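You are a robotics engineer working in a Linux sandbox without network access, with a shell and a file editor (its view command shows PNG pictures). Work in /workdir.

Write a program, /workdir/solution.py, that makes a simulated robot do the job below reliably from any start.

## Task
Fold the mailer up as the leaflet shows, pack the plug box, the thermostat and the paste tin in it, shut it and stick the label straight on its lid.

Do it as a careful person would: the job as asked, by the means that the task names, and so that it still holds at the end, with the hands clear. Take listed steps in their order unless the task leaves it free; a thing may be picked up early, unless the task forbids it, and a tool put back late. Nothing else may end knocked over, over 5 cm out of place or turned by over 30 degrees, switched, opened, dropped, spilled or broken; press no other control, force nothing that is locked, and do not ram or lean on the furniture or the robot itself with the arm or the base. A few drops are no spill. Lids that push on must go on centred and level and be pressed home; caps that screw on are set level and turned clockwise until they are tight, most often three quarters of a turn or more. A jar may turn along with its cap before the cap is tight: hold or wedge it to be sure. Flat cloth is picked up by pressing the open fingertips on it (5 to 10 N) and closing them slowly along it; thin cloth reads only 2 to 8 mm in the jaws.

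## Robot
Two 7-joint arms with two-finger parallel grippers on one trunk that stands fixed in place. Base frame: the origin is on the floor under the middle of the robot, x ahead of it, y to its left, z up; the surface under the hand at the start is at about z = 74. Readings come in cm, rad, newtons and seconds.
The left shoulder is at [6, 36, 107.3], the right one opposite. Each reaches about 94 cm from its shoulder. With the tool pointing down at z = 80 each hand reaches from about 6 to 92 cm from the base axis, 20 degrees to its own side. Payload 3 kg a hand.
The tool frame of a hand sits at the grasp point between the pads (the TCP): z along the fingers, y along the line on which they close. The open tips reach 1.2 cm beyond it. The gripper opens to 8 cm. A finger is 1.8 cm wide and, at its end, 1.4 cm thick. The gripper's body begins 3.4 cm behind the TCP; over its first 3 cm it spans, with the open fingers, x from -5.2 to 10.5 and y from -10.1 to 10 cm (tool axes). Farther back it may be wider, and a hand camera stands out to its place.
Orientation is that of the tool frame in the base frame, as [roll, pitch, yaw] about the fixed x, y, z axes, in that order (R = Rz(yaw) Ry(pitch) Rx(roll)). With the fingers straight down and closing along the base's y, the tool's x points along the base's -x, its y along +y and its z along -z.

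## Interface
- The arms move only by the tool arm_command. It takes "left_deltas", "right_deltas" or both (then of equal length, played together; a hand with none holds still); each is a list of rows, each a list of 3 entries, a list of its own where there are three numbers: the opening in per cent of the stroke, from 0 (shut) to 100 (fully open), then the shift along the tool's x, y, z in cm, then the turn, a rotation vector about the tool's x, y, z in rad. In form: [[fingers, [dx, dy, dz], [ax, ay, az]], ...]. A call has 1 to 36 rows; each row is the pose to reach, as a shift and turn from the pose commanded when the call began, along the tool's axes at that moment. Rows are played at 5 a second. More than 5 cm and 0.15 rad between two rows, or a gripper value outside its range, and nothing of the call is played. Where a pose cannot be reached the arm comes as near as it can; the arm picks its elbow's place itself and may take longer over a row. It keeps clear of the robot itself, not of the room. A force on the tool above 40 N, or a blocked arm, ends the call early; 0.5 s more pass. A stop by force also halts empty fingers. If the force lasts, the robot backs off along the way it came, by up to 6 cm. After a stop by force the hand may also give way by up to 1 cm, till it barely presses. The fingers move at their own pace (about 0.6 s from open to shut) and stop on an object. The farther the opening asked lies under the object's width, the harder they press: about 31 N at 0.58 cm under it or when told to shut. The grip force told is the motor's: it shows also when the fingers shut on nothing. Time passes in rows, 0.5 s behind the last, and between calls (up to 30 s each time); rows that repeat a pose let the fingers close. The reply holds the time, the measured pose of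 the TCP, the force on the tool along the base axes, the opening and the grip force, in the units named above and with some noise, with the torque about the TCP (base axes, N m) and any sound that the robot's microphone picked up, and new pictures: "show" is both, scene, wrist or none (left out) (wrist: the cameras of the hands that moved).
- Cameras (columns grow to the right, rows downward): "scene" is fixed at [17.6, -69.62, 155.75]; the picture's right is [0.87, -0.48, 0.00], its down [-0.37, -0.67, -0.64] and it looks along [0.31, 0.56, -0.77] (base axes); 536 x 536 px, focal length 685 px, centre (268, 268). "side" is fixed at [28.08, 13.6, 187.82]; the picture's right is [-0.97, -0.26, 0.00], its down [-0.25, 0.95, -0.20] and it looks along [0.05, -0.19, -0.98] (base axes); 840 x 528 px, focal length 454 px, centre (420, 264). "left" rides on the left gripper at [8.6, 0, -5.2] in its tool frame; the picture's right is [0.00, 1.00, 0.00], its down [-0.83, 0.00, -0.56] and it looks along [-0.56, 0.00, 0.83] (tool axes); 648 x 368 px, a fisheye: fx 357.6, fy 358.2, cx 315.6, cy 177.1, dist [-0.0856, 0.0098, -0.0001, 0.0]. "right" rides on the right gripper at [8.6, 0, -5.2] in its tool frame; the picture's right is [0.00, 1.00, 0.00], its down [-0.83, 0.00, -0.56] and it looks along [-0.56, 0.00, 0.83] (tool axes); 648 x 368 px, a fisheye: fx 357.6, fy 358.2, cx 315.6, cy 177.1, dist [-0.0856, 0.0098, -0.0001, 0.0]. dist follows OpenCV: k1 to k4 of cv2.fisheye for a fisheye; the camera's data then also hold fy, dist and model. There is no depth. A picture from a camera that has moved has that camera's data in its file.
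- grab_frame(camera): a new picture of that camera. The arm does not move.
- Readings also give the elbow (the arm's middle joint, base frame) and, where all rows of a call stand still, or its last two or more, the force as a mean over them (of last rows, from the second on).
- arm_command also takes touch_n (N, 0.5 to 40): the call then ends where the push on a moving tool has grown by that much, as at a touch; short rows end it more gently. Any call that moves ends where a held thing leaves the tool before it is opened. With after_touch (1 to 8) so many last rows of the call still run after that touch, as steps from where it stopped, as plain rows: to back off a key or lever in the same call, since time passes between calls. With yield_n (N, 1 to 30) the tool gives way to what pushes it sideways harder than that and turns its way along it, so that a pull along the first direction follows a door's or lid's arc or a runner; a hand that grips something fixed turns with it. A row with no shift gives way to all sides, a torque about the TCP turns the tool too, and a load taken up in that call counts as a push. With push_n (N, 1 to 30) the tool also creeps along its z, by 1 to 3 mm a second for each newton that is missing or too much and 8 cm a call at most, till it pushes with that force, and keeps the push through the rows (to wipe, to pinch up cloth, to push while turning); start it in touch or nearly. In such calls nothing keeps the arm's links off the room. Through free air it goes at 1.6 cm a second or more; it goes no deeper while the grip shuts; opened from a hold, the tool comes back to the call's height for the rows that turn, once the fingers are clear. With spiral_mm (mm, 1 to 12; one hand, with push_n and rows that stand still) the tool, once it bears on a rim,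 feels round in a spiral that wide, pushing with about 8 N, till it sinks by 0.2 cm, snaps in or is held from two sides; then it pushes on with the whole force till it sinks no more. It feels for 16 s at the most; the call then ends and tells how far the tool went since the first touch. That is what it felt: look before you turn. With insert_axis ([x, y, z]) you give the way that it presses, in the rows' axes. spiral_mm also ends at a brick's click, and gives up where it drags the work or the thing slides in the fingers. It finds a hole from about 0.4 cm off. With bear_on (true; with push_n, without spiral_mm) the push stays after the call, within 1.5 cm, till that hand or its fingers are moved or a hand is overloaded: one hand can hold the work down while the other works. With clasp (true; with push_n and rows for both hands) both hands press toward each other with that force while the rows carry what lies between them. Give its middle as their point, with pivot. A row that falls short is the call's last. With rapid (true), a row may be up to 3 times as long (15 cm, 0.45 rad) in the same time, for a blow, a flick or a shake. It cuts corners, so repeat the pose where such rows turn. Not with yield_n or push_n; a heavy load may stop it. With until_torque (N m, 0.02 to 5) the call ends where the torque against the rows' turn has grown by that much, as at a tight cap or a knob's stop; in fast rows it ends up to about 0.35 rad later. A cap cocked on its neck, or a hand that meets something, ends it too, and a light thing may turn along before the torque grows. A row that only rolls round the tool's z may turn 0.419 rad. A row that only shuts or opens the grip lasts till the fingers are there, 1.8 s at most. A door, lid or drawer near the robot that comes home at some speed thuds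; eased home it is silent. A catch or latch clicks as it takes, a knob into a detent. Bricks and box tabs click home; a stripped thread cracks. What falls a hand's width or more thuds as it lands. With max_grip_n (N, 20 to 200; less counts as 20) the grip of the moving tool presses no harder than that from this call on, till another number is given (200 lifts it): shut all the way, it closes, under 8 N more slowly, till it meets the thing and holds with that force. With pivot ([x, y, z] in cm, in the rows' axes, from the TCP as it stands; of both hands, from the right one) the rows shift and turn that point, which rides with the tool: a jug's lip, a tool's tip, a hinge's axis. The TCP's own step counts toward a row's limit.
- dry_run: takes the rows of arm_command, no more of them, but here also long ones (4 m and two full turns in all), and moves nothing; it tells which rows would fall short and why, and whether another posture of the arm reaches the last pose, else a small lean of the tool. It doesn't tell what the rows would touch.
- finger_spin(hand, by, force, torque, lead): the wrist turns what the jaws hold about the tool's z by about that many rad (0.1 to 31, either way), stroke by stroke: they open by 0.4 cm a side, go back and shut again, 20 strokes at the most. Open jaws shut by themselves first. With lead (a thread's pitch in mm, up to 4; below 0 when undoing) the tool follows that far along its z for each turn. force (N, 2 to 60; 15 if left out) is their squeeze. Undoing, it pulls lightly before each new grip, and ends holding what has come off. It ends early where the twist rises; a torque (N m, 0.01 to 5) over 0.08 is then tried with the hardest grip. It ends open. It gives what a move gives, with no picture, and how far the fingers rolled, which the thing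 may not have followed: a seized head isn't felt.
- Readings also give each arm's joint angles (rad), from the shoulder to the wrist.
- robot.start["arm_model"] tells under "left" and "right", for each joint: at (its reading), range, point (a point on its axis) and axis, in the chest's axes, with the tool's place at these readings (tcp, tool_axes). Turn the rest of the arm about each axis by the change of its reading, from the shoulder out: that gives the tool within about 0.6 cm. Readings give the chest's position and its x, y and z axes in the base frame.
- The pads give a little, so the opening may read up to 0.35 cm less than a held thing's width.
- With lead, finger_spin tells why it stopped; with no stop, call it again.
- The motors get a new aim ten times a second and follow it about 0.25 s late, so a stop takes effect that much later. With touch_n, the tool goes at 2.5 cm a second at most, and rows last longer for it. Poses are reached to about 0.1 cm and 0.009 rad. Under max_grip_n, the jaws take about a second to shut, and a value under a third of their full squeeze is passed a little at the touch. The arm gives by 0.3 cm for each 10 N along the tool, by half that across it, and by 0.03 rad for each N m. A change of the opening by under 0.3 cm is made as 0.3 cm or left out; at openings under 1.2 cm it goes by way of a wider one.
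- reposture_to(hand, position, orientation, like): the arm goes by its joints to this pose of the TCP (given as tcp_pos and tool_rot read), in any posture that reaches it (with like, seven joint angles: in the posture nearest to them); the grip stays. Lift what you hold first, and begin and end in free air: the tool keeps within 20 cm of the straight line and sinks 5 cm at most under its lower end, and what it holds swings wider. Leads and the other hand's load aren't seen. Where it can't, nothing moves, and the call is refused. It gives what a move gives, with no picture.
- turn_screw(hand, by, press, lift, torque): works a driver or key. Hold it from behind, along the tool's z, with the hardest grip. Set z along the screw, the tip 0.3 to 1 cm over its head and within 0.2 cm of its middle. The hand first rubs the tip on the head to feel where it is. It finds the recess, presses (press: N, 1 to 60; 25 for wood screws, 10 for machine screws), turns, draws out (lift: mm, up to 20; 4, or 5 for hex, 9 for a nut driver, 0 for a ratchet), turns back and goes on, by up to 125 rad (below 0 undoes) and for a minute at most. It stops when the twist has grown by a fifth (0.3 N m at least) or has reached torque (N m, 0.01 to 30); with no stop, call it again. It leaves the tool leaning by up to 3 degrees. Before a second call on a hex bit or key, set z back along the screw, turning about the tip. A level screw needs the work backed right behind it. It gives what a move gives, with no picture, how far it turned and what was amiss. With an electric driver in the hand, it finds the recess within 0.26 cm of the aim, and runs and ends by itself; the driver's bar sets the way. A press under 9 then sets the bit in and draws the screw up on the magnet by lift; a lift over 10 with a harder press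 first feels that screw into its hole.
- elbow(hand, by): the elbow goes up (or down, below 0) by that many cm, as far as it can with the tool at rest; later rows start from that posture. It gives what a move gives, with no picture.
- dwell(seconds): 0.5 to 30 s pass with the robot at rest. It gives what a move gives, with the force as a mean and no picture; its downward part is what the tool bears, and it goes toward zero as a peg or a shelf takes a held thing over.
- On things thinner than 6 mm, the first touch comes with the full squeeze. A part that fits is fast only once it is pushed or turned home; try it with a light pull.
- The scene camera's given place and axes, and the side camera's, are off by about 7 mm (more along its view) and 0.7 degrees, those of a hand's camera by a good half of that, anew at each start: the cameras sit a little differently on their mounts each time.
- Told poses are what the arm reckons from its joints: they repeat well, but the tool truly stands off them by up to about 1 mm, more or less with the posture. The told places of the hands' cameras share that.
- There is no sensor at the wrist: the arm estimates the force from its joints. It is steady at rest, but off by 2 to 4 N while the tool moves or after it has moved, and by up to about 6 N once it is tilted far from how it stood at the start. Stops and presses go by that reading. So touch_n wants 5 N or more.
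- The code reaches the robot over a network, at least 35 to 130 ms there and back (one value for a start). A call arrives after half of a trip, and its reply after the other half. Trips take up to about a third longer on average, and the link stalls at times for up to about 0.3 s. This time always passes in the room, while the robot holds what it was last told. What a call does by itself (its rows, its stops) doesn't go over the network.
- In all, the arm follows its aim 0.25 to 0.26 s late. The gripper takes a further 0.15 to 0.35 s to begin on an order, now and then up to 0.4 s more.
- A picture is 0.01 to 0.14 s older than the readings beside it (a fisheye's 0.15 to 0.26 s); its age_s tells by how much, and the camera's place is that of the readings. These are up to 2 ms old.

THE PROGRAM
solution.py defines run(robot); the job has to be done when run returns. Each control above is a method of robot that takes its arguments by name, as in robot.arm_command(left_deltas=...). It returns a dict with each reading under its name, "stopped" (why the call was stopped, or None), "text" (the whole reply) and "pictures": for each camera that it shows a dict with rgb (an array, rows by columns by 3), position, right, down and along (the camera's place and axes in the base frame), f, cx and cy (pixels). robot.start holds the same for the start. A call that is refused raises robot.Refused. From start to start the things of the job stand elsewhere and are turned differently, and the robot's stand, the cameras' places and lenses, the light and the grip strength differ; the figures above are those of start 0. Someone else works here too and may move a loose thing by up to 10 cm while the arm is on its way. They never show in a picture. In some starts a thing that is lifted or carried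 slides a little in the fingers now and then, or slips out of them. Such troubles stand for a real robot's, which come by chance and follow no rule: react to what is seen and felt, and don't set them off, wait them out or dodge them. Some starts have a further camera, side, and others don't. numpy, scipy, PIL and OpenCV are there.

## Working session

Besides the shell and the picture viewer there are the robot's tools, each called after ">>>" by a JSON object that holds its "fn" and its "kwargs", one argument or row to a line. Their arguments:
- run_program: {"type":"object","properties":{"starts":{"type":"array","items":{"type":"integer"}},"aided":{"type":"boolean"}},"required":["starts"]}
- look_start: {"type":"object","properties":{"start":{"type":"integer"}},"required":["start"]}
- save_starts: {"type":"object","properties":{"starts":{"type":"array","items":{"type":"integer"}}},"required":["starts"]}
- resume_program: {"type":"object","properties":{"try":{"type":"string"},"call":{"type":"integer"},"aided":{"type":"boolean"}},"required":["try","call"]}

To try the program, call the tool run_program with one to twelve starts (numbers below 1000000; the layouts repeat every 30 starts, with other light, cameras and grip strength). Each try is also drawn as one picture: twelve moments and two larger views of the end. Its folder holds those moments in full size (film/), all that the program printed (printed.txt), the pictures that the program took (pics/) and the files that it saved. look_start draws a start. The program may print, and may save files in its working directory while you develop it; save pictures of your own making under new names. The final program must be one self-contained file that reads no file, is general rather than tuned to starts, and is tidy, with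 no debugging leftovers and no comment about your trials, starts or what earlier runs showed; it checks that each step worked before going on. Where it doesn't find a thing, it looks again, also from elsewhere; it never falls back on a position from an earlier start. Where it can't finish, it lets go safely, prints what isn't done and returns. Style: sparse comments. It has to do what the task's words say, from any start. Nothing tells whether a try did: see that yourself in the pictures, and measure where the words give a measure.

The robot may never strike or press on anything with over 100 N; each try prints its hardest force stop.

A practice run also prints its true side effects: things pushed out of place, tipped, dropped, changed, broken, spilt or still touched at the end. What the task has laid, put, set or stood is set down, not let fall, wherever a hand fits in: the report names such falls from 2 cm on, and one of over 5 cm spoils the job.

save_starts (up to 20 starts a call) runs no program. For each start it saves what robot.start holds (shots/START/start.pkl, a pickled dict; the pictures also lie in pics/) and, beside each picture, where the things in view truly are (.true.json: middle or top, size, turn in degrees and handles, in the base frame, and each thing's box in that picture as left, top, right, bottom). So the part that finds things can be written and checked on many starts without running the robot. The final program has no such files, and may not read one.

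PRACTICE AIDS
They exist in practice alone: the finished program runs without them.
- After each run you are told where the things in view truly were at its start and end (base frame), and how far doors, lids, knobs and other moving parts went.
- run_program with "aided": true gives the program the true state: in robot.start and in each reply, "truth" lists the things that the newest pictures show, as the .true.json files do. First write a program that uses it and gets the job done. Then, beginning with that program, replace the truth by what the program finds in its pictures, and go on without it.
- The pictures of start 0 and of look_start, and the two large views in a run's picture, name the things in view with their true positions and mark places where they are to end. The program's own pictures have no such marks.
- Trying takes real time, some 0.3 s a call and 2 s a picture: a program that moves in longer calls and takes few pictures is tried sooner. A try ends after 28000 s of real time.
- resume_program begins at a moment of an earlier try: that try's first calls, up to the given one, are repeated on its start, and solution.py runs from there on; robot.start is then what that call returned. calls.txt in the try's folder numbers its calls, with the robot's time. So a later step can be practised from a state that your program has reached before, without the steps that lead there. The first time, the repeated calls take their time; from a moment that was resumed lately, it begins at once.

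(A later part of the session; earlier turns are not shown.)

```bash
cd /workdir; sed -n 1,430p src/d_job.py
```

```text
# ---------------------------------------------------------------- tool poses, for the mailer's right side

def pinch(hand, x=7.4, lean=10):
    """The tool pose that holds the flat front wall by its edge, in the mailer's frame."""
    return mirrored(tool(vec(x, -HALF_Y - 5.9, CARD / 2), vec(-sin(lean), cos(lean), 0), EX), SIDE[hand])


def front_at(angle):
    return turn(-EX, angle, PANELS['front'][1])


def presser(x, y, azimuth):
    """Fingertips on the flat card, the hand leaning over toward its camera."""
    d = vec(cos(azimuth), sin(azimuth), 0)
    return tool(vec(x, y, CARD), -d * sin(20) - EZ * cos(20), d, at=(0.9, 0, TIP))


def fork(x, y, z, lean, opening, finger=1):
    """Fingers side by side along x, leaning outward, with the end of the outer (1) or inner (-1) pad at that point."""
    return tool(vec(x, y, z), vec(-sin(lean), 0, -cos(lean)), -EY, at=(0, -finger * opening / 25, TIP)), opening


def scoop(hinge, length, y, angle, lean, opening, swing=0, lap=1.3):
    """The fork with its outer pad under the edge of a panel that stands at this angle."""
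    edge = vec(hinge, y, CARD / 2) + length * vec(cos(angle), 0, sin(angle)) + CARD / 2 * vec(sin(angle), 0, -cos(angle))
    along = max(angle, 90 - lean)
    tip = edge - lap * vec(cos(along), 0, sin(along))
    return turn(EZ, swing, tip) @ fork(*tip, lean, opening)[0], opening


def side_scoop(angle, y=0):
    return scoop(HALF_X, 13.57, y, angle, np.interp(angle, (60, 88), (40, 30)), np.interp(angle, (60, 88), (100, 55)))


def ear_scoop(angle):
    return scoop(9, 5.7, 9.4, angle, np.interp(angle, (50, 139), (40, 20)), np.interp(angle, (50, 110), (100, 40)),
                 np.interp(angle, (30, 80), (12, 0)))


def curl(finger, y, keys):
    """The fork's way with one fingertip on the inner wall, through keys of the three folds, lean, opening, reach and aside."""
    keys, way = np.array(keys, float), []
    for t in span(0, len(keys) - 1, 1 / 6):
        outer, top, inner, lean, opening, reach, aside = (np.interp(t, range(len(keys)), k) for k in keys.T)
        F = panel_frames({'right outer': outer, 'right top': top, 'right inner': inner})['right inner']
        pad = apply(F, (16.52 + reach, y, 0))
        pad -= F[:3, 2] * max(0, 1.45 * finger * vec(cos(lean), 0, -sin(lean)) @ F[:3, 2])
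        way.append((turn(EZ, aside, pad) @ turn(EX, aside, pad) @ fork(*pad, lean, opening, finger)[0], opening))
    return way


CURL = [(40, 3, 3, 40, 0, 3.4, 0), (70, 5, 5, 35, 0, 3.4, 0), (91, 20, 8, 32, 30, 3.4, 0), (91, 55, 10, 28, 80, 3.5, 0),
        (91, 85, 12, 24, 85, 3.8, 0), (91, 92, 25, 18, 72, 4.1, 0), (91, 95, 42, 10, 58, 4.3, 0), (91, 92, 62, 3, 40, 4.1, 0),
        (91, 85, 85, 0, 28, 4.0, 0)]


def back_ear_pinch(angle):
    """The tool on the back ear while the back wall stands at this angle."""
    F = panel_frames({'back': angle, 'right back ear': np.interp(angle, (40, 70), (82, 92))})['right back ear']
    lean, normal = np.interp(angle, (0, 45), (5, -13)), F[:3, 2]
    z = vec(0, -sin(lean), -cos(lean))
    z -= normal * (z @ normal)
    return tool(apply(F, (13.0, 11.0, CARD / 2)), z, np.cross(normal, z)), 0


def lid_part(name, lid=0, wing=0, tuck=0):
    return panel_frames({'back': 89, 'lid': lid, 'right wing': wing, 'tuck': tuck})[name]


def with_pad(R, side, corner, point, opening):
    """The tool, turned by R, with a corner at the end of one pad (the one toward `side`) at that point."""
    at = (corner, np.sign(R[:3, 1] @ side) * opening / 25, TIP)
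    return tool(point, R[:3, 2], R[:3, 0], at=at), opening


def wing_pinch(angle):
    return lid_part('right wing', wing=angle) @ tool(vec(12.4, 21.3, CARD / 2), vec(-sin(20), -cos(20), 0), EX), 0


def wing_push(angle):
    point = apply(lid_part('right wing', wing=angle), (np.interp(angle, (100, 135), (11.1, 12.8)), 20.5, 0))
    return with_pad(wing_pinch(np.interp(angle, (100, 135), (100, 92)))[0], EX, -0.9, point, 70)


def tuck_pinch(lid, tuck):
    return lid_part('tuck', lid, tuck=tuck) @ tool(vec(4.5, 28.3, CARD / 2), vec(-sin(10), -cos(10), 0), EX), 0


def tuck_press(lid, tuck):
    """The tuck flap's edge in the corner between the palm and the front finger."""
    R = turn(EX, np.clip(lid + tuck - 90, 0, 15)) @ tool(vec(0, 0, 0), -EZ, EX)
    return tool(apply(lid_part('tuck', lid, tuck=tuck), (4.5, 30.5, 0)), R[:3, 2], EX, at=(0, 4.1, -3.4)), 100


def lid_back(lid):
    """The open fork with its rear fingertip on the lid."""
    R = turn(EX, min(lid + 3, 10)) @ tool(vec(0, 0, 0), -EZ, EX)
    return with_pad(R, EY, 0, apply(lid_part('lid', lid), (2.5, 22.3, 0)), 100)


def lid_front(lid, tuck):
    """The fork astride the lid's front edge, one fingertip on the lid and one on the tuck flap."""
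    R = turn(EX, 10) @ tool(vec(0, 0, 0), -EZ, EX)
    F, point = lid_part('lid', lid), apply(lid_part('tuck', lid, tuck=tuck), (2.5, 28.1, 0))
    gap = (F[:3, 3] - point) @ F[:3, 2] / (-R[:3, 1] @ F[:3, 2])
    return with_pad(R, -EY, 0, point, 12.5 * gap)


def through(pose, keys, parts=5):
    keys = np.array(keys, float)
    return [pose(*(np.interp(t, range(len(keys)), k) for k in keys.T)) for t in span(0, len(keys) - 1, 1 / parts)]


def label_fork(tab, slope, opening=0):
    """In the label's frame: the fork with its near pad, at this slope, under the edge of the tab at this angle."""
    z = vec(0, cos(slope), -sin(slope))
    R = tool(vec(0, 0, 0), z, EX) @ turn(EY, -20)
    edge = vec(2, -LABEL_PART * (0.5 + cos(tab)), LABEL_PART * sin(tab))
    return tool(edge + 0.2 * z, R[:3, 2], R[:3, 0], at=(0, opening / 25, (TIP + HEEL) / 2)), opening


LABEL_PART, LABEL_PLACE = 3.8, shift(2, 0.16, WALL + CARD)
ITEMS = {'plug box': (2.2, 4.5, 0, -3.2, 0.3, 1.15), 'paste tin': (2.9, 4.85, 10, 3.0, 2.0, 1.1),
         'thermostat': (3.05, 5.1, 0, 1.5, -2.85, 0.25)}


# ---------------------------------------------------------------- making room

FREE_DEPTH, OVERHANG = 46, 3.5
MIDDLE = vec(0, 6.5, 0)
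FEEDER_TOP = 7.5
FEEDER = np.array([((-6, -3.3, -FEEDER_TOP), (6, 8.5, 0)), ((-4.2, -5.9, -1), (4.2, 0, 0.2))])
BLANK = np.vstack([outer_face(name, 1.5) for name in PANELS])


def blank_at(x, y, yaw):
    return on_table(x, y, yaw) @ shift(-MIDDLE)


def blank_place(box):
    return np.r_[apply(box, MIDDLE)[:2], yaw_of(box)]


def blank_way(first, last, step, angle):
    count = max(np.linalg.norm((last - first)[:2]) / step, abs(last[2] - first[2]) / angle)
    return np.linspace(first, last, int(count) + 2)[1:]


def gap_to_feeder(label, points):
    return box_distance(apply(inv(label), points), FEEDER).min()


def swept_beside(box, hand):
    """Points of the room that a hand takes up while it gets under the flaps on its side."""
    poses = [shift(3, 0, 0) @ side_scoop(9.5, y)[0] for y in (-1, 0)] + [shift(3, 0, 0) @ ear_scoop(23)[0], side_scoop(30)[0]]
    return np.vstack([apply(box @ mirrored(T, SIDE[hand]), HAND) for T in poses])


def footprint(name, place, fingers=False):
    """Circles (x, y, r) that cover an item and, if asked, the open fingers beside it."""
    circles = [(0, y, 2.6) for y in ((-3.2, 0, 3.2) if name == 'plug box' else (0,))] + [(x, 0, 1.2) for x in (-4.8, 4.8)] * fingers
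    return np.array([(*apply(place, (x, y, 0))[:2], r) for x, y, r in circles])


def work_place(near, label):
    """Where the mailer is folded: square to the robot, with room for the right hand beside the feeder."""
    x = min(near + 15, max(52, near + 10))
    for y in range(7, 31):
        box = on_table(x, y, -90)
        if gap_to_feeder(label, np.vstack([swept_beside(box, 'right'), apply(box, BLANK)])) > 2:
            return box
    raise Failed('no room to fold the mailer')


def drag_plan(box, near, y, label):
    """Places (x, y, yaw) by way of which the blank gets its front wall over the table's edge without hitting anything."""
    first = blank_place(box)
    turned = wrap(-90 - first[2])
    margin = min(1.5, gap_to_feeder(label, apply(box, BLANK)) - 0.2)
    depth = max(near + FREE_DEPTH, apply(box, BLANK)[:, 0].max() + 0.2)
    x = near + HALF_Y + WALL - OVERHANG + MIDDLE[1]
    plans = []
    for aside in range(0, 20, 2):
        for swing in (turned, turned - 360 * np.sign(turned)):
            last = vec(x, y + aside, first[2] + swing)
            clear = np.r_[x + 1, last[1], first[2]]
            for stops in ([], [clear], [np.r_[first[0], first[1] + 6, first[2]], clear]):
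                plans.append((aside + abs(swing) / 12 + 2 * len(stops), [first] + stops + [last]))
    for _, stops in sorted(plans, key=lambda plan: plan[0]):
        legs = list(zip(stops, stops[1:]))
        swept = np.vstack([apply(blank_at(*p), BLANK) for leg in legs for p in blank_way(*leg, 2, 5)])
        if swept[:, 0].max() < depth and gap_to_feeder(label, swept) > margin:
            return [p for leg in legs for p in blank_way(*leg, 24, 45)], swept
    raise Failed('no room to turn the blank')


def drag_holds(first, last, label):
    """Choices of where both hands press on the blank, in its frame, to drag it from one place to another."""
    across = turn(EZ, -(first[2] + last[2]) / 2)[:3, 1]
    along = np.cross(across, EZ)
    ring = 1.8 * np.array([vec(cos(a), sin(a), 0) for a in range(0, 360, 45)])
    for a, b in sorted(((a, b) for a in range(-2, 14) for b in range(-8, 9, 2)), key=lambda ab: np.hypot(*ab)):
        points = {h: MIDDLE + (a - 12.2 * SIDE[h]) * across + b * along for h in HANDS}
        holds = {h: tool(points[h], -EZ, -SIDE[h] * across, at=(0, 0, TIP)) for h in HANDS}
        on_card = all(np.linalg.norm(BLANK - p, axis=1).min() < 1 for h in HANDS for p in points[h] + ring)
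        if on_card and all(gap_to_feeder(label, apply(blank_at(*p) @ holds['right'], HAND)) > 1.5
                           for p in np.linspace(first, last, 6)):
            yield holds


# ---------------------------------------------------------------- the job

class Job:
    def __init__(self, robot):
        self.rig = Rig(robot, self.obstacles)
        self.cameras = {hand: Camera() for hand in HANDS}
        self.box, self.folds, self.seen = np.eye(4), {}, {}
        self.holder = self.grasp = self.near = self.left = self.label = None
        self.items = {}

    def obstacles(self):
        points = [apply(self.box @ F, FACES[name][::37]) for name, F in panel_frames(self.folds).items()]
        if self.label is not None:
            points.append(apply(self.label, box_points(FEEDER, 2)))
        return np.vstack(points)

    def view(self, hand):
        rig = self.rig
        rig.wait(0.5)
        blocks = []
        for h in HANDS:
            boxes = hand_boxes(12.5 * rig.width(h)) + vec(-0.25, 0.25)[:, None]
            blocks += [apply(rig.pose(h), box_points([b], 99)) for b in (boxes[:7] if h == hand else boxes)]
        blocks += [ball[:3] + ball[3] * BALL for ball in rig.arms[OTHER[hand]].balls(rig.joints(OTHER[hand]))]
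        return View(rig.picture(hand), self.cameras[hand], blocks)

    def look(self, hand, target, azimuth, tilt, distance, height=100):
        """A view of the target; the azimuth is counted from ahead toward the hand's own side."""
        for aim in ((azimuth, tilt), ((azimuth + 180) / 2, tilt + 10), (180, 34)):
            pose = viewpoint(target, -SIDE[hand] * aim[0], aim[1], distance)
            if self.rig.route(hand, [pose], height):
                break
        self.rig.travel(hand, [pose], height)
        return self.view(hand)

    def survey(self):
        """Finds the table's edges and the blank, and learns from several views of it how the cameras sit."""
        wide = {h: self.look(h, vec(55, y, TABLE), 180, 15, 52) for h, y in (('left', 34), ('right', -20))}
        for view in wide.values():
            learn_table_colour(view)
        box, _ = spot_blank(wide.values())
        target = np.clip(apply(box, MIDDLE), (50, -2, 0), (60, 10, TABLE))
        views = []
        for hand in HANDS:
            self.rig.rest(OTHER[hand])
            views += [self.look(hand, target, *aim) for aim in ((50, 20, 38), (130, 25, 46), (215, 15, 42))]
        self.rig.rest('right')
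        self.box, share = calibrate(views, spot_blank(views)[0])
        if share < 0.6:
            raise Failed('the flat blank was not found')
        self.near, self.left = table_edges(list(wide.values()))
        self.label = self.search('label', 'right', vec(55, -25), wide['right']) @ shift(0, 0, FEEDER_TOP)
        self.items = {name: self.search(name, 'left', vec(55, 34), wide['left']) for name in ITEMS}

    def search(self, name, hand, around, view=None):
        """Looks for a thing all over the table, from one place after another."""
        stands = [np.clip(around, (48, -30), (62, 40))] + [vec(x, -SIDE[hand] * y) for x, y in ((50, 40), (62, 25), (52, 5))]
        for stand in stands:
            view = view or self.look(hand, vec(*stand, TABLE), 180, 15, 46, 104)
            score, pose = spot(name, view, (self.near, -50), (self.near + 52, self.left))
            if score > 0.3:
                return pose
            view = None
        raise Failed(f'the {name} was not found')

    def locate(self, hand):
        """Finds the mailer as it stands now, with this hand's camera."""
        view = self.look(hand, apply(self.box, (3 * SIDE[hand], 3, 3)), 90, 34, 42, 104)
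        self.box, self.seen, share = track(view, self.box, self.folds)
        if self.holder:
            _, y, z = apply(inv(self.box), self.rig.pose(self.holder)[:3, 3]) - PANELS['front'][1]
            self.folds['front'] = np.degrees(np.arctan2(z, -y))
            self.grasp = inv(self.box @ front_at(self.folds['front'])) @ self.rig.pose(self.holder)
        return view, share

    def locate_blank(self, views):
        box, _ = spot_blank(views)
        x, _, share = fit(views, [view.card() for view in views], lambda x: mailer_solids(on_table(*x), {}),
                          np.r_[box[:2, 3], yaw_of(box)], (3, 3, 10))
        if share < 0.6:
            raise Failed('the flat blank was not found')
        self.box = on_table(*x)

    def item_gap(self, name, place):
        """The room that is left between an item at this place, with the fingers beside it, and the other items."""
        gaps = [99]
        for other, T in self.items.items():
            if other != name:
                for A, B in ((footprint(name, place, True), footprint(other, T)),
                             (footprint(name, place), footprint(other, T, other == 'plug box'))):
                    gaps.append((np.linalg.norm(A[:, None, :2] - B[:, :2], axis=2) - A[:, 2:] - B[:, 2]).min())
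        return min(gaps)

    def make_room(self, swept):
        """Sets aside the items that are in the way of these points."""
        swept = cKDTree(swept[swept[:, 2] < TABLE + 5.5, :2])
        spots = [on_table(x, y, -90) for x in np.arange(self.near + 7, 83) for y in np.arange(self.left - 5, 25, -1)
                 if np.hypot(x - 6, y - 36) < 76]

        def clear(name, place):
            circles = footprint(name, place)
            return (swept.query(circles[:, :2])[0] - circles[:, 2]).min()

        for _ in range(6):
            due = [name for name in ITEMS if clear(name, self.items[name]) < 1.5]
            if self.item_gap('plug box', self.items['plug box']) < 0.3:
                due = sorted(list(ITEMS)[1:], key=lambda name: np.linalg.norm((self.items[name] - self.items['plug box'])[:2, 3]))
            if not due:
                return
            name, here = due[0], self.items[due[0]][:2, 3]
            for place in sorted(spots, key=lambda T: np.linalg.norm(T[:2, 3] - here) - 1.2 * T[1, 3]):
                if clear(name, place) > 2.5 and self.item_gap(name, place) > 1:
                    self.park(name, place)
                    break
            else:
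                raise Failed(f'no room for the {name}')

    def drag(self, last):
        """Slides the flat blank to a place under the fingertips of both hands, and looks where it came to lie."""
        rig, first = self.rig, blank_place(self.box)
        first[2] = last[2] + wrap(first[2] - last[2])
        way = [blank_at(*p) for p in [first, *blank_way(first, last, 0.45, 1.2)]]
        for holds in drag_holds(first, last, self.label):
            ways = {h: [shift(0, 0, 12) @ way[0] @ holds[h]] + [B @ holds[h] for B in way] for h in HANDS}
            if all(rig.route(h, ways[h][::4], 86) for h in HANDS):
                break
        else:
            raise Failed('the blank is out of reach')
        for hand in sorted(HANDS, key=lambda h: SIDE[h] * (ways[h][0] - rig.aim[h])[1, 3]):
            rig.travel(hand, ways[hand][::4], 86, 0, spread=True)
        for z, step in ((0.7, 2), (-0.05, 0.1)):
            rig.play({h: rig.rows(h, [shift(0, 0, z) @ ways[h][1]], step) for h in HANDS})
        rig.play({h: [(shift(0, 0, -0.05) @ T, 0) for T in ways[h][1:]] for h in HANDS})
        rig.play({h: rig.rows(h, [shift(0, 0, 2) @ rig.aim[h], shift(0, -5 * SIDE[h], 22) @ rig.aim[h]]) for h in HANDS})
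        self.locate_blank([self.view(h) for h in HANDS])

    def lay_out(self):
        """Clears the work place and brings the blank there, its front wall jutting out over the table's edge."""
        place = work_place(self.near, self.label)
        stops, swept = drag_plan(self.box, self.near, place[1, 3], self.label)
        self.make_room(np.vstack([swept, swept_beside(place, 'left'), apply(place, BLANK)]))
        self.rig.rest('left')
        for stop in stops[:-1]:
            self.drag(stop)
            self.note('leg')
        for _ in range(4):
            self.drag(stops[-1])
            self.note('last')
            miss = blank_place(self.box) - stops[-1]
            if abs(self.near - apply(self.box, (7, -HALF_Y - WALL, 0))[0] - OVERHANG) < 1.3 and abs(wrap(miss[2])) < 8:
                return place
        raise Failed('the blank would not slide to the edge')

    def hold_down(self, hand, T, force, opening):
        rig = self.rig
        rig.travel(hand, [shift(0, 0, 5) @ T, T], 90, opening, spread=True)
        rig.go(hand, [shift(0, 0, 0.6) @ T], step=1.5)
        rig.go(hand, [shift(0, 0, -0.15) @ T], step=0.08)
        rig.bear(hand, force)

    def hover(self, name, hand, grasp):
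        """Takes the open hand over an item, wherever that now is, and returns the pose that grips it."""
        rig = self.rig
        for _ in range(6):
            item = self.items[name]
            turns = [0] if name == 'plug box' else [0, -30, 30, -60, 60, -90]
            frame = max((item @ turn(EZ, a) for a in turns), key=lambda T: min(1, self.item_gap(name, T)))
            rig.travel(hand, [back_off(frame @ grasp, 11), frame @ grasp], 92, 100)
            score, seen = spot(name, self.view(hand), item[:2, 3] - 13, item[:2, 3] + 13)
            self.items[name] = seen if score > 0.45 else self.search(name, hand, item[:2, 3])
            if score > 0.45 and np.linalg.norm((seen - item)[:2, 3]) < 1.5 and abs(wrap(yaw_of(seen) - yaw_of(item))) < 20:
                return seen @ inv(item) @ frame @ grasp
        raise Failed(f'the {name} was not found')

    def pick(self, name, hand, lean=0):
        """Takes an item from the table and returns the tool's pose in the item's frame."""
        rig, grasp = self.rig, tool(vec(0, 0, ITEMS[name][0]), vec(0, sin(lean), -cos(lean)), -EY)
        for _ in range(4):
            G = self.hover(name, hand, grasp)
            rig.go(hand, [back_off(G, 5)])
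            if not rig.touch(hand, [G], 0.5, 12):
                rig.grip(hand, 0, max_grip_n=200)
                if abs(rig.width(hand) - ITEMS[name][1]) < 0.3:
                    return grasp
                rig.grip(hand, 100)
            rig.go(hand, [back_off(G, 7)])
        raise Failed(f'could not take the {name}')

    def park(self, name, place):
        rig = self.rig
        grasp = self.pick(name, 'left')
        P = place @ shift(0, 0, 0.1) @ grasp
        rig.go('left', [back_off(rig.aim['left'], 6), back_off(P, 6), back_off(P, 2)])
        rig.touch('left', [P], 0.3, 10)
        rig.grip('left', 100)
        rig.go('left', [back_off(P, 8)])
        self.items[name] = place

    def take_front(self, hand, angle=72):
        """Hooks the front wall's edge with the heel of the near pad, raises it between the open fingers and pinches it."""
        rig, G = self.rig, pinch(hand, 6.5, 0) @ shift(0, 0, 0.9)
        P = self.box @ front_at(angle) @ G

        def hooking(a, lap, under=0):
            point = apply(self.box @ front_at(a), (G[0, 3], -HALF_Y - WALL + lap, -under))
            opening = np.interp(a, (30, angle), (100, 50))
            return tool(point, P[:3, 2], P[:3, 0], at=(0, opening / 25 * SIDE[hand], HEEL)), opening

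        way = [hooking(0, -1.2, 0.3), hooking(0, 0.55, 0.3)]
        way += [hooking(a, np.interp(a, (0, 45, angle), (0.55, 0.65, 0.95))) for a in span(0, angle, 3)]
        rig.travel(hand, [back_off(way[0][0], 6)] + [T for T, _ in way], 88, 100, spread=True)
        self.hold_down(OTHER[hand], self.box @ mirrored(presser(2, 3, 60), -SIDE[hand]), 20, 0)
        rig.go(hand, way[:1], step=1)
        rig.go(hand, way[1:10], step=0.3)
        self.note('hooked')
        rig.go(hand, way[9:] + [(P, 8)], step=0.4)
        rig.grip(hand, 0)
        self.note('pinched')
```

```bash
cd /workdir; sed -n 431,845p src/d_job.py
```

```text
        if not 0.12 < rig.width(hand) < 0.5:
            raise Failed('the front wall is not in the fingers')
        self.holder, self.grasp, self.folds['front'] = hand, G, angle

    def bend_front(self, angle):
        self.rig.go(self.holder, [self.front_pose(a) for a in span(self.folds['front'], angle, 4)])
        self.folds['front'] = angle

    def front_pose(self, angle, box=None):
        return (self.box if box is None else box) @ front_at(angle) @ self.grasp

    def placed(self, hand, way):
        """A way given for the mailer's right side, on this hand's side of it in the base frame."""
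        return [(self.box @ mirrored(T, SIDE[hand]), opening) for T, opening in way]

    def set_front(self):
        """Bends the front wall right over and holds it there, so that it stays nearly upright afterwards."""
        rig, hand, other = self.rig, self.holder, OTHER[self.holder]
        x = abs(self.grasp[0, 3])

        def pushing(angle):
            point = apply(front_at(angle), (x, -HALF_Y - 5.3, 0))
            return tool(point, vec(-sin(10), 0, -cos(10)), EX, at=(0, 1.2, TIP)), 30

        self.bend_front(90)
        self.hold_down(other, self.box @ mirrored(presser(8.6, 3.5, 60), SIDE[other]), 20, 0)
        rig.go(hand, self.placed(hand, [pushing(90)]), step=0.2)
        rig.go(hand, self.placed(hand, map(pushing, span(90, 147, 3))))
        self.note('over')
        rig.wait(8)
        rig.go(hand, self.placed(hand, map(pushing, span(147, 72, 6))))
        self.note('free')
        self.grasp, self.folds['front'] = pinch(hand), 84
        rig.go(hand, [(self.front_pose(84), 20)], step=0.3)
        rig.grip(hand, 0)
        rig.rest(other)

    def fold_front_ear(self, hand):
        rig, way = self.rig, []
        self.bend_front(90)
        for angle in span(-12, 143, 6):
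            R = leaning(-10, np.interp(angle, (-12, 139), (20, 28)), np.interp(angle, (-12, 139), (-100, -90)))
            way.append((against(R, 'right front ear', (13.4, -10.3), {'front': 90, 'right front ear': angle}), 0))
        way = self.placed(hand, way)
        above = shift(0, 0, 7) @ way[0][0]
        rig.travel(hand, [above] + [T for T, _ in way], 92, 0)
        rig.go(hand, way, step=1)
        self.note('ear', [hand + ' front ear'])
        rig.wait(5)
        rig.go(hand, way[:-14:-1])
        rig.go(hand, [shift(0, 0, 7) @ rig.aim[hand]])
        self.folds[hand + ' front ear'] = 81

    def scoop_up(self, hand, way, height, name):
        """Lifts the mailer's front, gets a finger under the edge at which the way begins, and goes along the way."""
        rig, way = self.rig, self.placed(hand, way)
        outside = shift(3 * SIDE[hand] * self.box[:3, 0]) @ way[0][0]
        rig.travel(hand, [shift(0, 0, 6) @ outside, outside] + [T for T, _ in way], 92, 100)
        down = rig.aim[self.holder]
        rig.go(self.holder, [shift(0, 0, height) @ self.front_pose(84)], step=1)
        self.note('tilted', [name])
        rig.go(hand, [outside], step=1.5)
        rig.go(hand, way[:1], step=0.6)
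        rig.go(self.holder, [down], step=0.6)
        self.note('under', [name])
        rig.go(hand, way[:8], step=1)
        self.note('mid', [name])
        rig.go(hand, way[7:], step=1)
        self.note('up', [name])
        return way

    def fold_back_ear(self, hand):
        way = self.scoop_up(hand, map(ear_scoop, span(23, 140, 6)), 7, hand + ' back ear')
        self.rig.wait(5)
        self.rig.go(hand, way[:-14:-1])
        self.rig.go(hand, [shift(0, 0, 5) @ self.rig.aim[hand]])
        self.folds[hand + ' back ear'] = 81

    def lift_side(self, hand):
        way = self.scoop_up(hand, [side_scoop(a) for a in span(9.5, 65, 5)], 4.5, hand + ' outer')
        self.rig.go(hand, way[:1:-1])
        self.rig.go(hand, [shift(2 * SIDE[hand] * self.box[:3, 0]) @ self.rig.aim[hand]])
        self.folds[hand + ' outer'] = 20

    def change_hands(self):
        rig, old, new = self.rig, self.holder, OTHER[self.holder]
        self.bend_front(82)
        rig.grip(old, 30)
        rig.go(old, [back_off(rig.aim[old], 5)])
        rig.rest(old)
        self.holder, self.grasp = new, pinch(new)
        P = self.front_pose(82)
        rig.travel(new, [back_off(P, 5), P], 92, 35, spread=True)
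        rig.go(new, [P], step=1)
        rig.grip(new, 0)

    def slide(self, box):
        way = [shift(0, 0, 0.5) @ B for B in [self.box] + between(self.box, box, 1.5, 3)] + [box]
        self.rig.go(self.holder, [self.front_pose(self.folds['front'], B) for B in way])
        self.box = box

    def let_go(self, hand, opening=30):
        self.rig.grip(hand, opening)
        self.rig.go(hand, [back_off(self.rig.aim[hand], 6)], step=1.5)

    def raise_back(self, hand):
        """Pulls the back wall up by its ear, which turns between the pads."""
        rig = self.rig
        way = self.placed(hand, map(back_ear_pinch, span(0, 90, 3)))
        G = way[0][0]
        rig.travel(hand, [back_off(G, 5)] + [T for T, _ in way], 92, 35)
        rig.go(hand, [G], step=1)
        rig.grip(hand, 0, max_grip_n=22)
        rig.go(hand, way[:21])
        self.note('60', ['back', 'front'])
        level = [shift(0, 0, way[20][0][2, 3] - T[2, 3]) @ T for T, _ in way[20:]]
        rig.push(hand, level + level[-1:] * 8, 20, -EZ, bear_on=True)
        self.folds['back'] = 88
        self.note('up', ['back', 'front'])

    def pin_walls(self, hand):
        """Sinks astride the front wall: one finger keeps it upright, the palm's far end holds the back wall's ear down."""
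        def astride(z):
            pad = vec(7.5, -HALF_Y - 0.25, z)
            return turn(EZ, -11, pad) @ turn(EX, -4, pad) @ tool(pad, -EZ, EX, at=(0, 1.2, 0)), 30

        self.rig.go(hand, self.placed(hand, [astride(6), astride(4.3)]), step=0.5)
        self.rig.bear(hand, 25)
        self.holder, self.folds['front'] = None, 87
        self.note('pinned', ['back', 'front'])

    def hold_box(self, hand, x=6.9, y=-5.7, pitch=0):
        """Bears on a finished side wall with the palm, the fingers astride the front wall or ahead of it."""
        down = vec(0, -sin(pitch), -cos(pitch))
        way = self.placed(hand, [(tool(vec(x, y, z + 10 * sin(pitch)), down, EX), 30) for z in (9, 4.1)])
        self.rig.travel(hand, [T for T, _ in way], 90, 30, spread=True)
        self.rig.go(hand, way, step=0.8)
        self.rig.bear(hand, 25)
        self.note('held', ['back', 'front'])

    def roll_side(self, hand):
        rig, N = self.rig, [hand + ' outer', hand + ' top', hand + ' inner', 'front', 'back']
        outward = SIDE[hand] * self.box[:3, 0]
        lift = self.placed(hand, [side_scoop(a, -1) for a in span(9.5, 88, 5)])
        roll = self.placed(hand, curl(-1, -1, CURL))
        outside, aside, before = shift(2.5 * outward) @ lift[0][0], shift(14 * outward + 3 * EZ) @ lift[-1][0], shift(3 * outward) @ roll[0][0]
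        rig.travel(hand, [shift(0, 0, 8) @ outside, outside, *(T for T, _ in lift), aside, before, *(T for T, _ in roll)], 96, 100)
        rig.go(hand, [outside] + lift, step=1)
        self.note('88', N)
        rig.wait(3)
        rig.go(hand, [(aside, 0)], step=2)
        rig.prepare(hand, [before] + [T for T, _ in roll])
        rig.go(hand, [before])
        rig.go(hand, roll, step=1)
        self.note('curled', N)
        self.latch_side(hand)
        self.folds.update({f'{hand} {part}': 90 for part in ('outer', 'top', 'inner', 'front ear', 'back ear')}, front=89, back=89)

    def latch_side(self, hand):
        """Squeezes and rocks the double wall till its tabs slip into their slots, and presses them home with the palm."""
        rig, N = self.rig, [hand + ' outer', hand + ' top', hand + ' inner']

        def astride(x, z, opening, lean=0):
            return self.placed(hand, [(tool(vec(x, -1, z), vec(-sin(lean), 0, -cos(lean)), -EY), opening)])

        rig.heard = ''
        for _ in range(4):
            rig.go(hand, astride(8.7, 3.95, 28), step=0.2)
            rig.grip(hand, 0, max_grip_n=200)
            for _ in range(3):
                rig.go(hand, astride(8.8, 3.95, 0, 6) + astride(8.8, 3.95, 0, -7), angle=1.5)
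                self.note('rocked', N)
                if rig.width(hand) < 1.15:
                    break
            rig.grip(hand, 20)
            rig.go(hand, astride(8.9, 3.55, 20), step=0.1, angle=2)
            rig.grip(hand, 0)
            rig.grip(hand, 20)
            rig.go(hand, astride(8.95, 2.7, 20) * 3, step=0.06)
            self.note('pressed', N)
            if 'click' in rig.heard:
                return rig.go(hand, astride(8.95, 9, 35), step=1)
        raise Failed(f'the {hand} wall did not click home')

    def pack(self, name, hand):
        rig = self.rig
        _, _, lean, x, y, drop = ITEMS[name]
        grasp = self.pick(name, hand, lean)
        P = self.box @ shift(x, y, CARD + drop) @ grasp
        above = shift(0, 0, 7.5) @ P
        rig.go(hand, [shift(0, 0, 12) @ rig.aim[hand]])
        rig.travel(hand, [shift(-5 * self.box[:3, 1] + 4 * EZ) @ above, above, P], 90)
        rig.go(hand, [above], step=2)
        rig.touch(hand, [P], 0.5, 10)
        rig.grip(hand, 12.5 * (rig.width(hand) + 0.6))
        rig.go(hand, [above, shift(-5 * self.box[:3, 1] + 4 * EZ) @ above], step=1.5)
        del self.items[name]

    def unhand(self, hand):
        self.rig.relax(hand)
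        self.rig.go(hand, [shift(0, 0, 4) @ self.rig.aim[hand]])
        self.rig.rest(hand)

    def fold_wing(self, hand):
        rig, N = self.rig, ['lid', hand + ' wing']
        roll = self.placed(hand, map(wing_pinch, span(0, 100, 6)))
        push = self.placed(hand, map(wing_push, span(100, 146, 4)))
        G = roll[0][0]
        rig.travel(hand, [back_off(G, 4)] + [T for T, _ in roll + push], 103, 45)
        rig.go(hand, [G], step=1)
        rig.grip(hand, 0, max_grip_n=20)
        self.note('pinched', N)
        rig.go(hand, roll)
        self.note('rolled', N)
        rig.go(hand, push, step=0.5)
        self.note('over', N)
        rig.wait(5)
        rig.go(hand, push[::-1] + [shift(1.8 * SIDE[hand] * self.box[:3, 0]) @ push[0][0]], step=1)
        rig.go(hand, [back_off(rig.aim[hand], 5)])
        self.folds[hand + ' wing'] = 81
        self.note('free', N)

    def fold_tuck(self, hand):
        rig, N = self.rig, ['lid', 'tuck']
        bend = self.placed(hand, through(tuck_pinch, [(0, 0), (-24, 40)]))
        press = self.placed(hand, through(tuck_press, [(-8, 28), (-20, 65), (-30, 110), (-36, 141)]))
        G = bend[0][0]
        rig.travel(hand, [back_off(G, 5)] + [T for T, _ in bend + press], 104, 60)
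        rig.go(hand, [G], step=1)
        rig.grip(hand, 0, max_grip_n=20)
        rig.go(hand, bend)
        self.note('bent', N)
        rig.wait(2)
        rig.grip(hand, 100)
        self.note('open', N)
        rig.go(hand, [shift(0, 0, 1.5) @ press[0][0]] + press[:6], step=0.5)
        self.note('65', N)
        rig.go(hand, press[5:], step=0.5)
        self.note('over', N)
        rig.wait(5)
        rig.go(hand, press[:8:-1] + [shift(-3 * self.box[:3, 1] + 3 * EZ) @ press[9][0]], step=0.7)
        rig.go(hand, [shift(0, 0, 7) @ rig.aim[hand]])
        self.folds['tuck'], self.folds['lid'] = 80, -12
        self.note('free', N)

    def hold_rim(self, hand):
        """Bears on a side wall's outer edge with one fingertip, clear of the lid's way."""
        T = tool(vec(HALF_X + CARD / 2, -3, WALL + CARD), vec(-sin(25), 0, -cos(25)), EX, at=(-0.2, -4.7, TIP))
        way = self.placed(hand, [(shift(2, 0, 5) @ T, 100), (shift(0, 0, 0.5) @ T, 100), (shift(0, 0, -0.1) @ T, 100)])
        self.rig.travel(hand, [T for T, _ in way], 92, 100, spread=True)
        self.rig.go(hand, way[:2], step=1)
        self.rig.go(hand, way[2:], step=0.1)
        self.rig.bear(hand, 20)
        self.note('rim', ['lid'])

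    def shut_lid(self, hand):
        rig, N = self.rig, ['lid', 'tuck', 'left wing', 'right wing']
        lower = self.placed(hand, map(lid_back, span(self.folds['lid'] - 10, 42, 4)))
        enter = self.placed(hand, through(lid_front, [(44, 76), (51, 95), (59, 111), (69, 106)]))
        R = tool(vec(0, 0, 0), -EZ, EX)
        sink = self.placed(hand, [with_pad(R, EY, 0, vec(2.5, 1, z), 100) for z in (8.9, 7.0)])
        rig.travel(hand, [back_off(lower[0][0], 5)] + [T for T, _ in lower + enter + sink], 103, 100)
        rig.go(hand, lower, step=0.6)
        self.note('42', N)
        rig.go(hand, enter[:6], step=0.3)
        self.note('51', N)
        rig.go(hand, enter[5:11], step=0.3)
        self.note('59', N)
        rig.go(hand, enter[10:], step=0.3)
        self.note('69', N)
        rig.go(hand, sink, step=0.2)
        self.note('down', N)
        rig.go(hand, self.placed(hand, [(shift(2.5, -3, 13) @ R, 100)]), step=1)
        self.note('off', N)
        self.folds.update({name: 90 for name in N})

    def press_lid(self, hand, force):
        rig, N = self.rig, ['lid', 'tuck', 'left wing', 'right wing']
        way = self.placed(hand, [(tool(vec(2, -4, z), -EZ, EX), 0) for z in (13, 8.2)])
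        rig.travel(hand, [T for T, _ in way], 88, 0)
        rig.go(hand, way, step=0.3)
        self.note('on', N)
        rig.push(hand, [rig.aim[hand]] * 30, force, -EZ)
        self.note('pressed', N)
        rig.relax(hand)
        self.note('shut', N)

    def take_label(self):
        """Bends up the tab that juts out of the feeder, pinches it and peels the label off."""
        rig = self.rig
        view = self.look('right', self.label[:3, 3], 150, 20, 24)
        score, seen = spot('label', view, self.label[:2, 3] - 13, self.label[:2, 3] + 13)
        if score < 0.6:
            raise Failed('the label was not found')
        self.label = seen @ shift(0, 0, FEEDER_TOP)
        self.peel_label()

    def peel_label(self):
        rig, L = self.rig, self.label
        way = [label_fork(a, 50, np.interp(a, (20, 50), (80, 18))) for a in span(0, 50, 3)]
        way = [(L @ T, opening) for T, opening in way]
        below = [shift(L[:3, :3] @ vec(0, y, -1.6)) @ way[0][0] for y in (-1.5, 0)]
        held = [shift(L[:3, :3] @ vec(0, *offset)) @ L @ label_fork(slope, slope)[0] for slope, *offset in ((55, 1.5, 3), (70, 4, 12))]
        rig.travel('right', [back_off(below[0], 4)] + below + [T for T, _ in way] + held, 95, 80)
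        rig.go('right', below, step=0.5)
        rig.go('right', way, step=0.2)
        self.tell('scooped', L)
        rig.grip('right', 0, max_grip_n=20)
        rig.grip('right', 0, max_grip_n=200)
        self.tell('hard', L)
        rig.go('right', held, step=0.5)
        self.tell('off', L)

    def lay_label(self):
        """Lands the label's far end, rolls the rest down, and lets go while the other hand pins it."""
        rig, L = self.rig, self.box @ LABEL_PLACE
        offsets = (5.5, 11), (5.5, 6.3), (3.2, 5.4), (1.2, 3), (0.3, 1.2), (0, 0.1), (-1.5, 1), (-3.5, 6)
        way = [L @ shift(0, *offset) @ label_fork(70, 70)[0] for offset in offsets]
        rig.travel('right', way, 96)
        rig.wait(1)
        self.tell('above', L)
        rig.go('right', way[1:6], step=0.3)
        self.tell('laid', L)
        d = vec(cos(150), sin(150), 0)
        pin = L @ tool(vec(-2.6, 3.9, 0), -d * sin(35) - EZ * cos(35), d, at=(0.9, 0, TIP))
        rig.travel('left', [shift(L[:3, :3] @ vec(-12, 0, 8)) @ pin, shift(0, 0, 1) @ pin], 92, 0)
        rig.go('left', [shift(0, 0, 1) @ pin], step=1.5)
        rig.go('left', [shift(0, 0, -0.3) @ pin], step=0.1)
        self.tell('pinned', L)
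        rig.grip('right', 25)
        rig.go('right', way[6:], step=0.3)
        self.tell('free', L)
        rig.go('left', [shift(0, 0, 2) @ pin, shift(L[:3, :3] @ vec(-12, 0, 8)) @ pin], step=1.5)
        rig.rest('left')

    def press_label(self):
        rig, L = self.rig, self.box @ LABEL_PLACE
        spots = [L @ tool(vec(x, y * LABEL_PART, 0), -EZ, EX, at=(0, 0, TIP)) for y in (0, -1, 1) for x in (0, -2.4, 2.4)]
        rig.travel('right', [shift(0, 0, 3) @ spots[0]] + spots, 90, 0)
        for T in spots:
            rig.go('right', [shift(0, 0, 1) @ T], step=1.5)
            rig.go('right', [shift(0, 0, z) @ T for z in (-0.3, -0.3, -0.3, -0.3, 0.2, 0.6, 1)], step=0.2)
        self.tell('pressed', L)
        rig.go('right', [shift(0, 0, 6) @ rig.aim['right']])

    def fold_up(self):
        rig = self.rig
        place = self.lay_out()
        self.take_front('right')
        self.unhand('left')
        self.slide(place)
        self.locate('left')
        self.set_front()
        for hand in HANDS:
            if self.holder == hand:
                self.change_hands()
            self.locate(hand)
            self.fold_front_ear(hand)
            self.locate(hand)
            self.fold_back_ear(hand)
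            self.locate(hand)
            self.lift_side(hand)
        self.locate('right')
        self.raise_back('right')
        self.pin_walls('left')
        self.let_go('right')
        self.locate('right')
        self.roll_side('right')
        self.unhand('right')
        self.unhand('left')
        self.locate('right')
        self.hold_box('right')
        self.locate('left')
        self.roll_side('left')
        self.unhand('left')
        self.unhand('right')

    def fill(self):
        for name in ITEMS:
            self.locate('left')
            self.pack(name, 'left')

    def shut(self):
        for hand in ('right', 'left'):
            self.locate(OTHER[hand])
            self.hold_box(OTHER[hand], 9, -11, 4)
            self.locate(hand)
            self.fold_wing(hand)
            if hand == 'left':
                self.fold_tuck(hand)
            self.rig.rest(hand)
            self.unhand(OTHER[hand])
        self.locate('right')
        self.hold_rim('right')
        self.locate('left')
        self.shut_lid('left')
        for force in (12, 16, 20):
            self.press_lid('left', force)
            self.locate('left')
            if self.seen['lid'] > 86:
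                break
        else:
            raise Failed('the lid does not stay shut')
        self.rig.rest('left')
        self.note('shut')
        self.unhand('right')

    def stick(self):
        self.locate('left')
        self.rig.rest('left')
        self.take_label()
        self.lay_label()
        self.press_label()
        self.locate('right')
        self.rig.rest('right')
```

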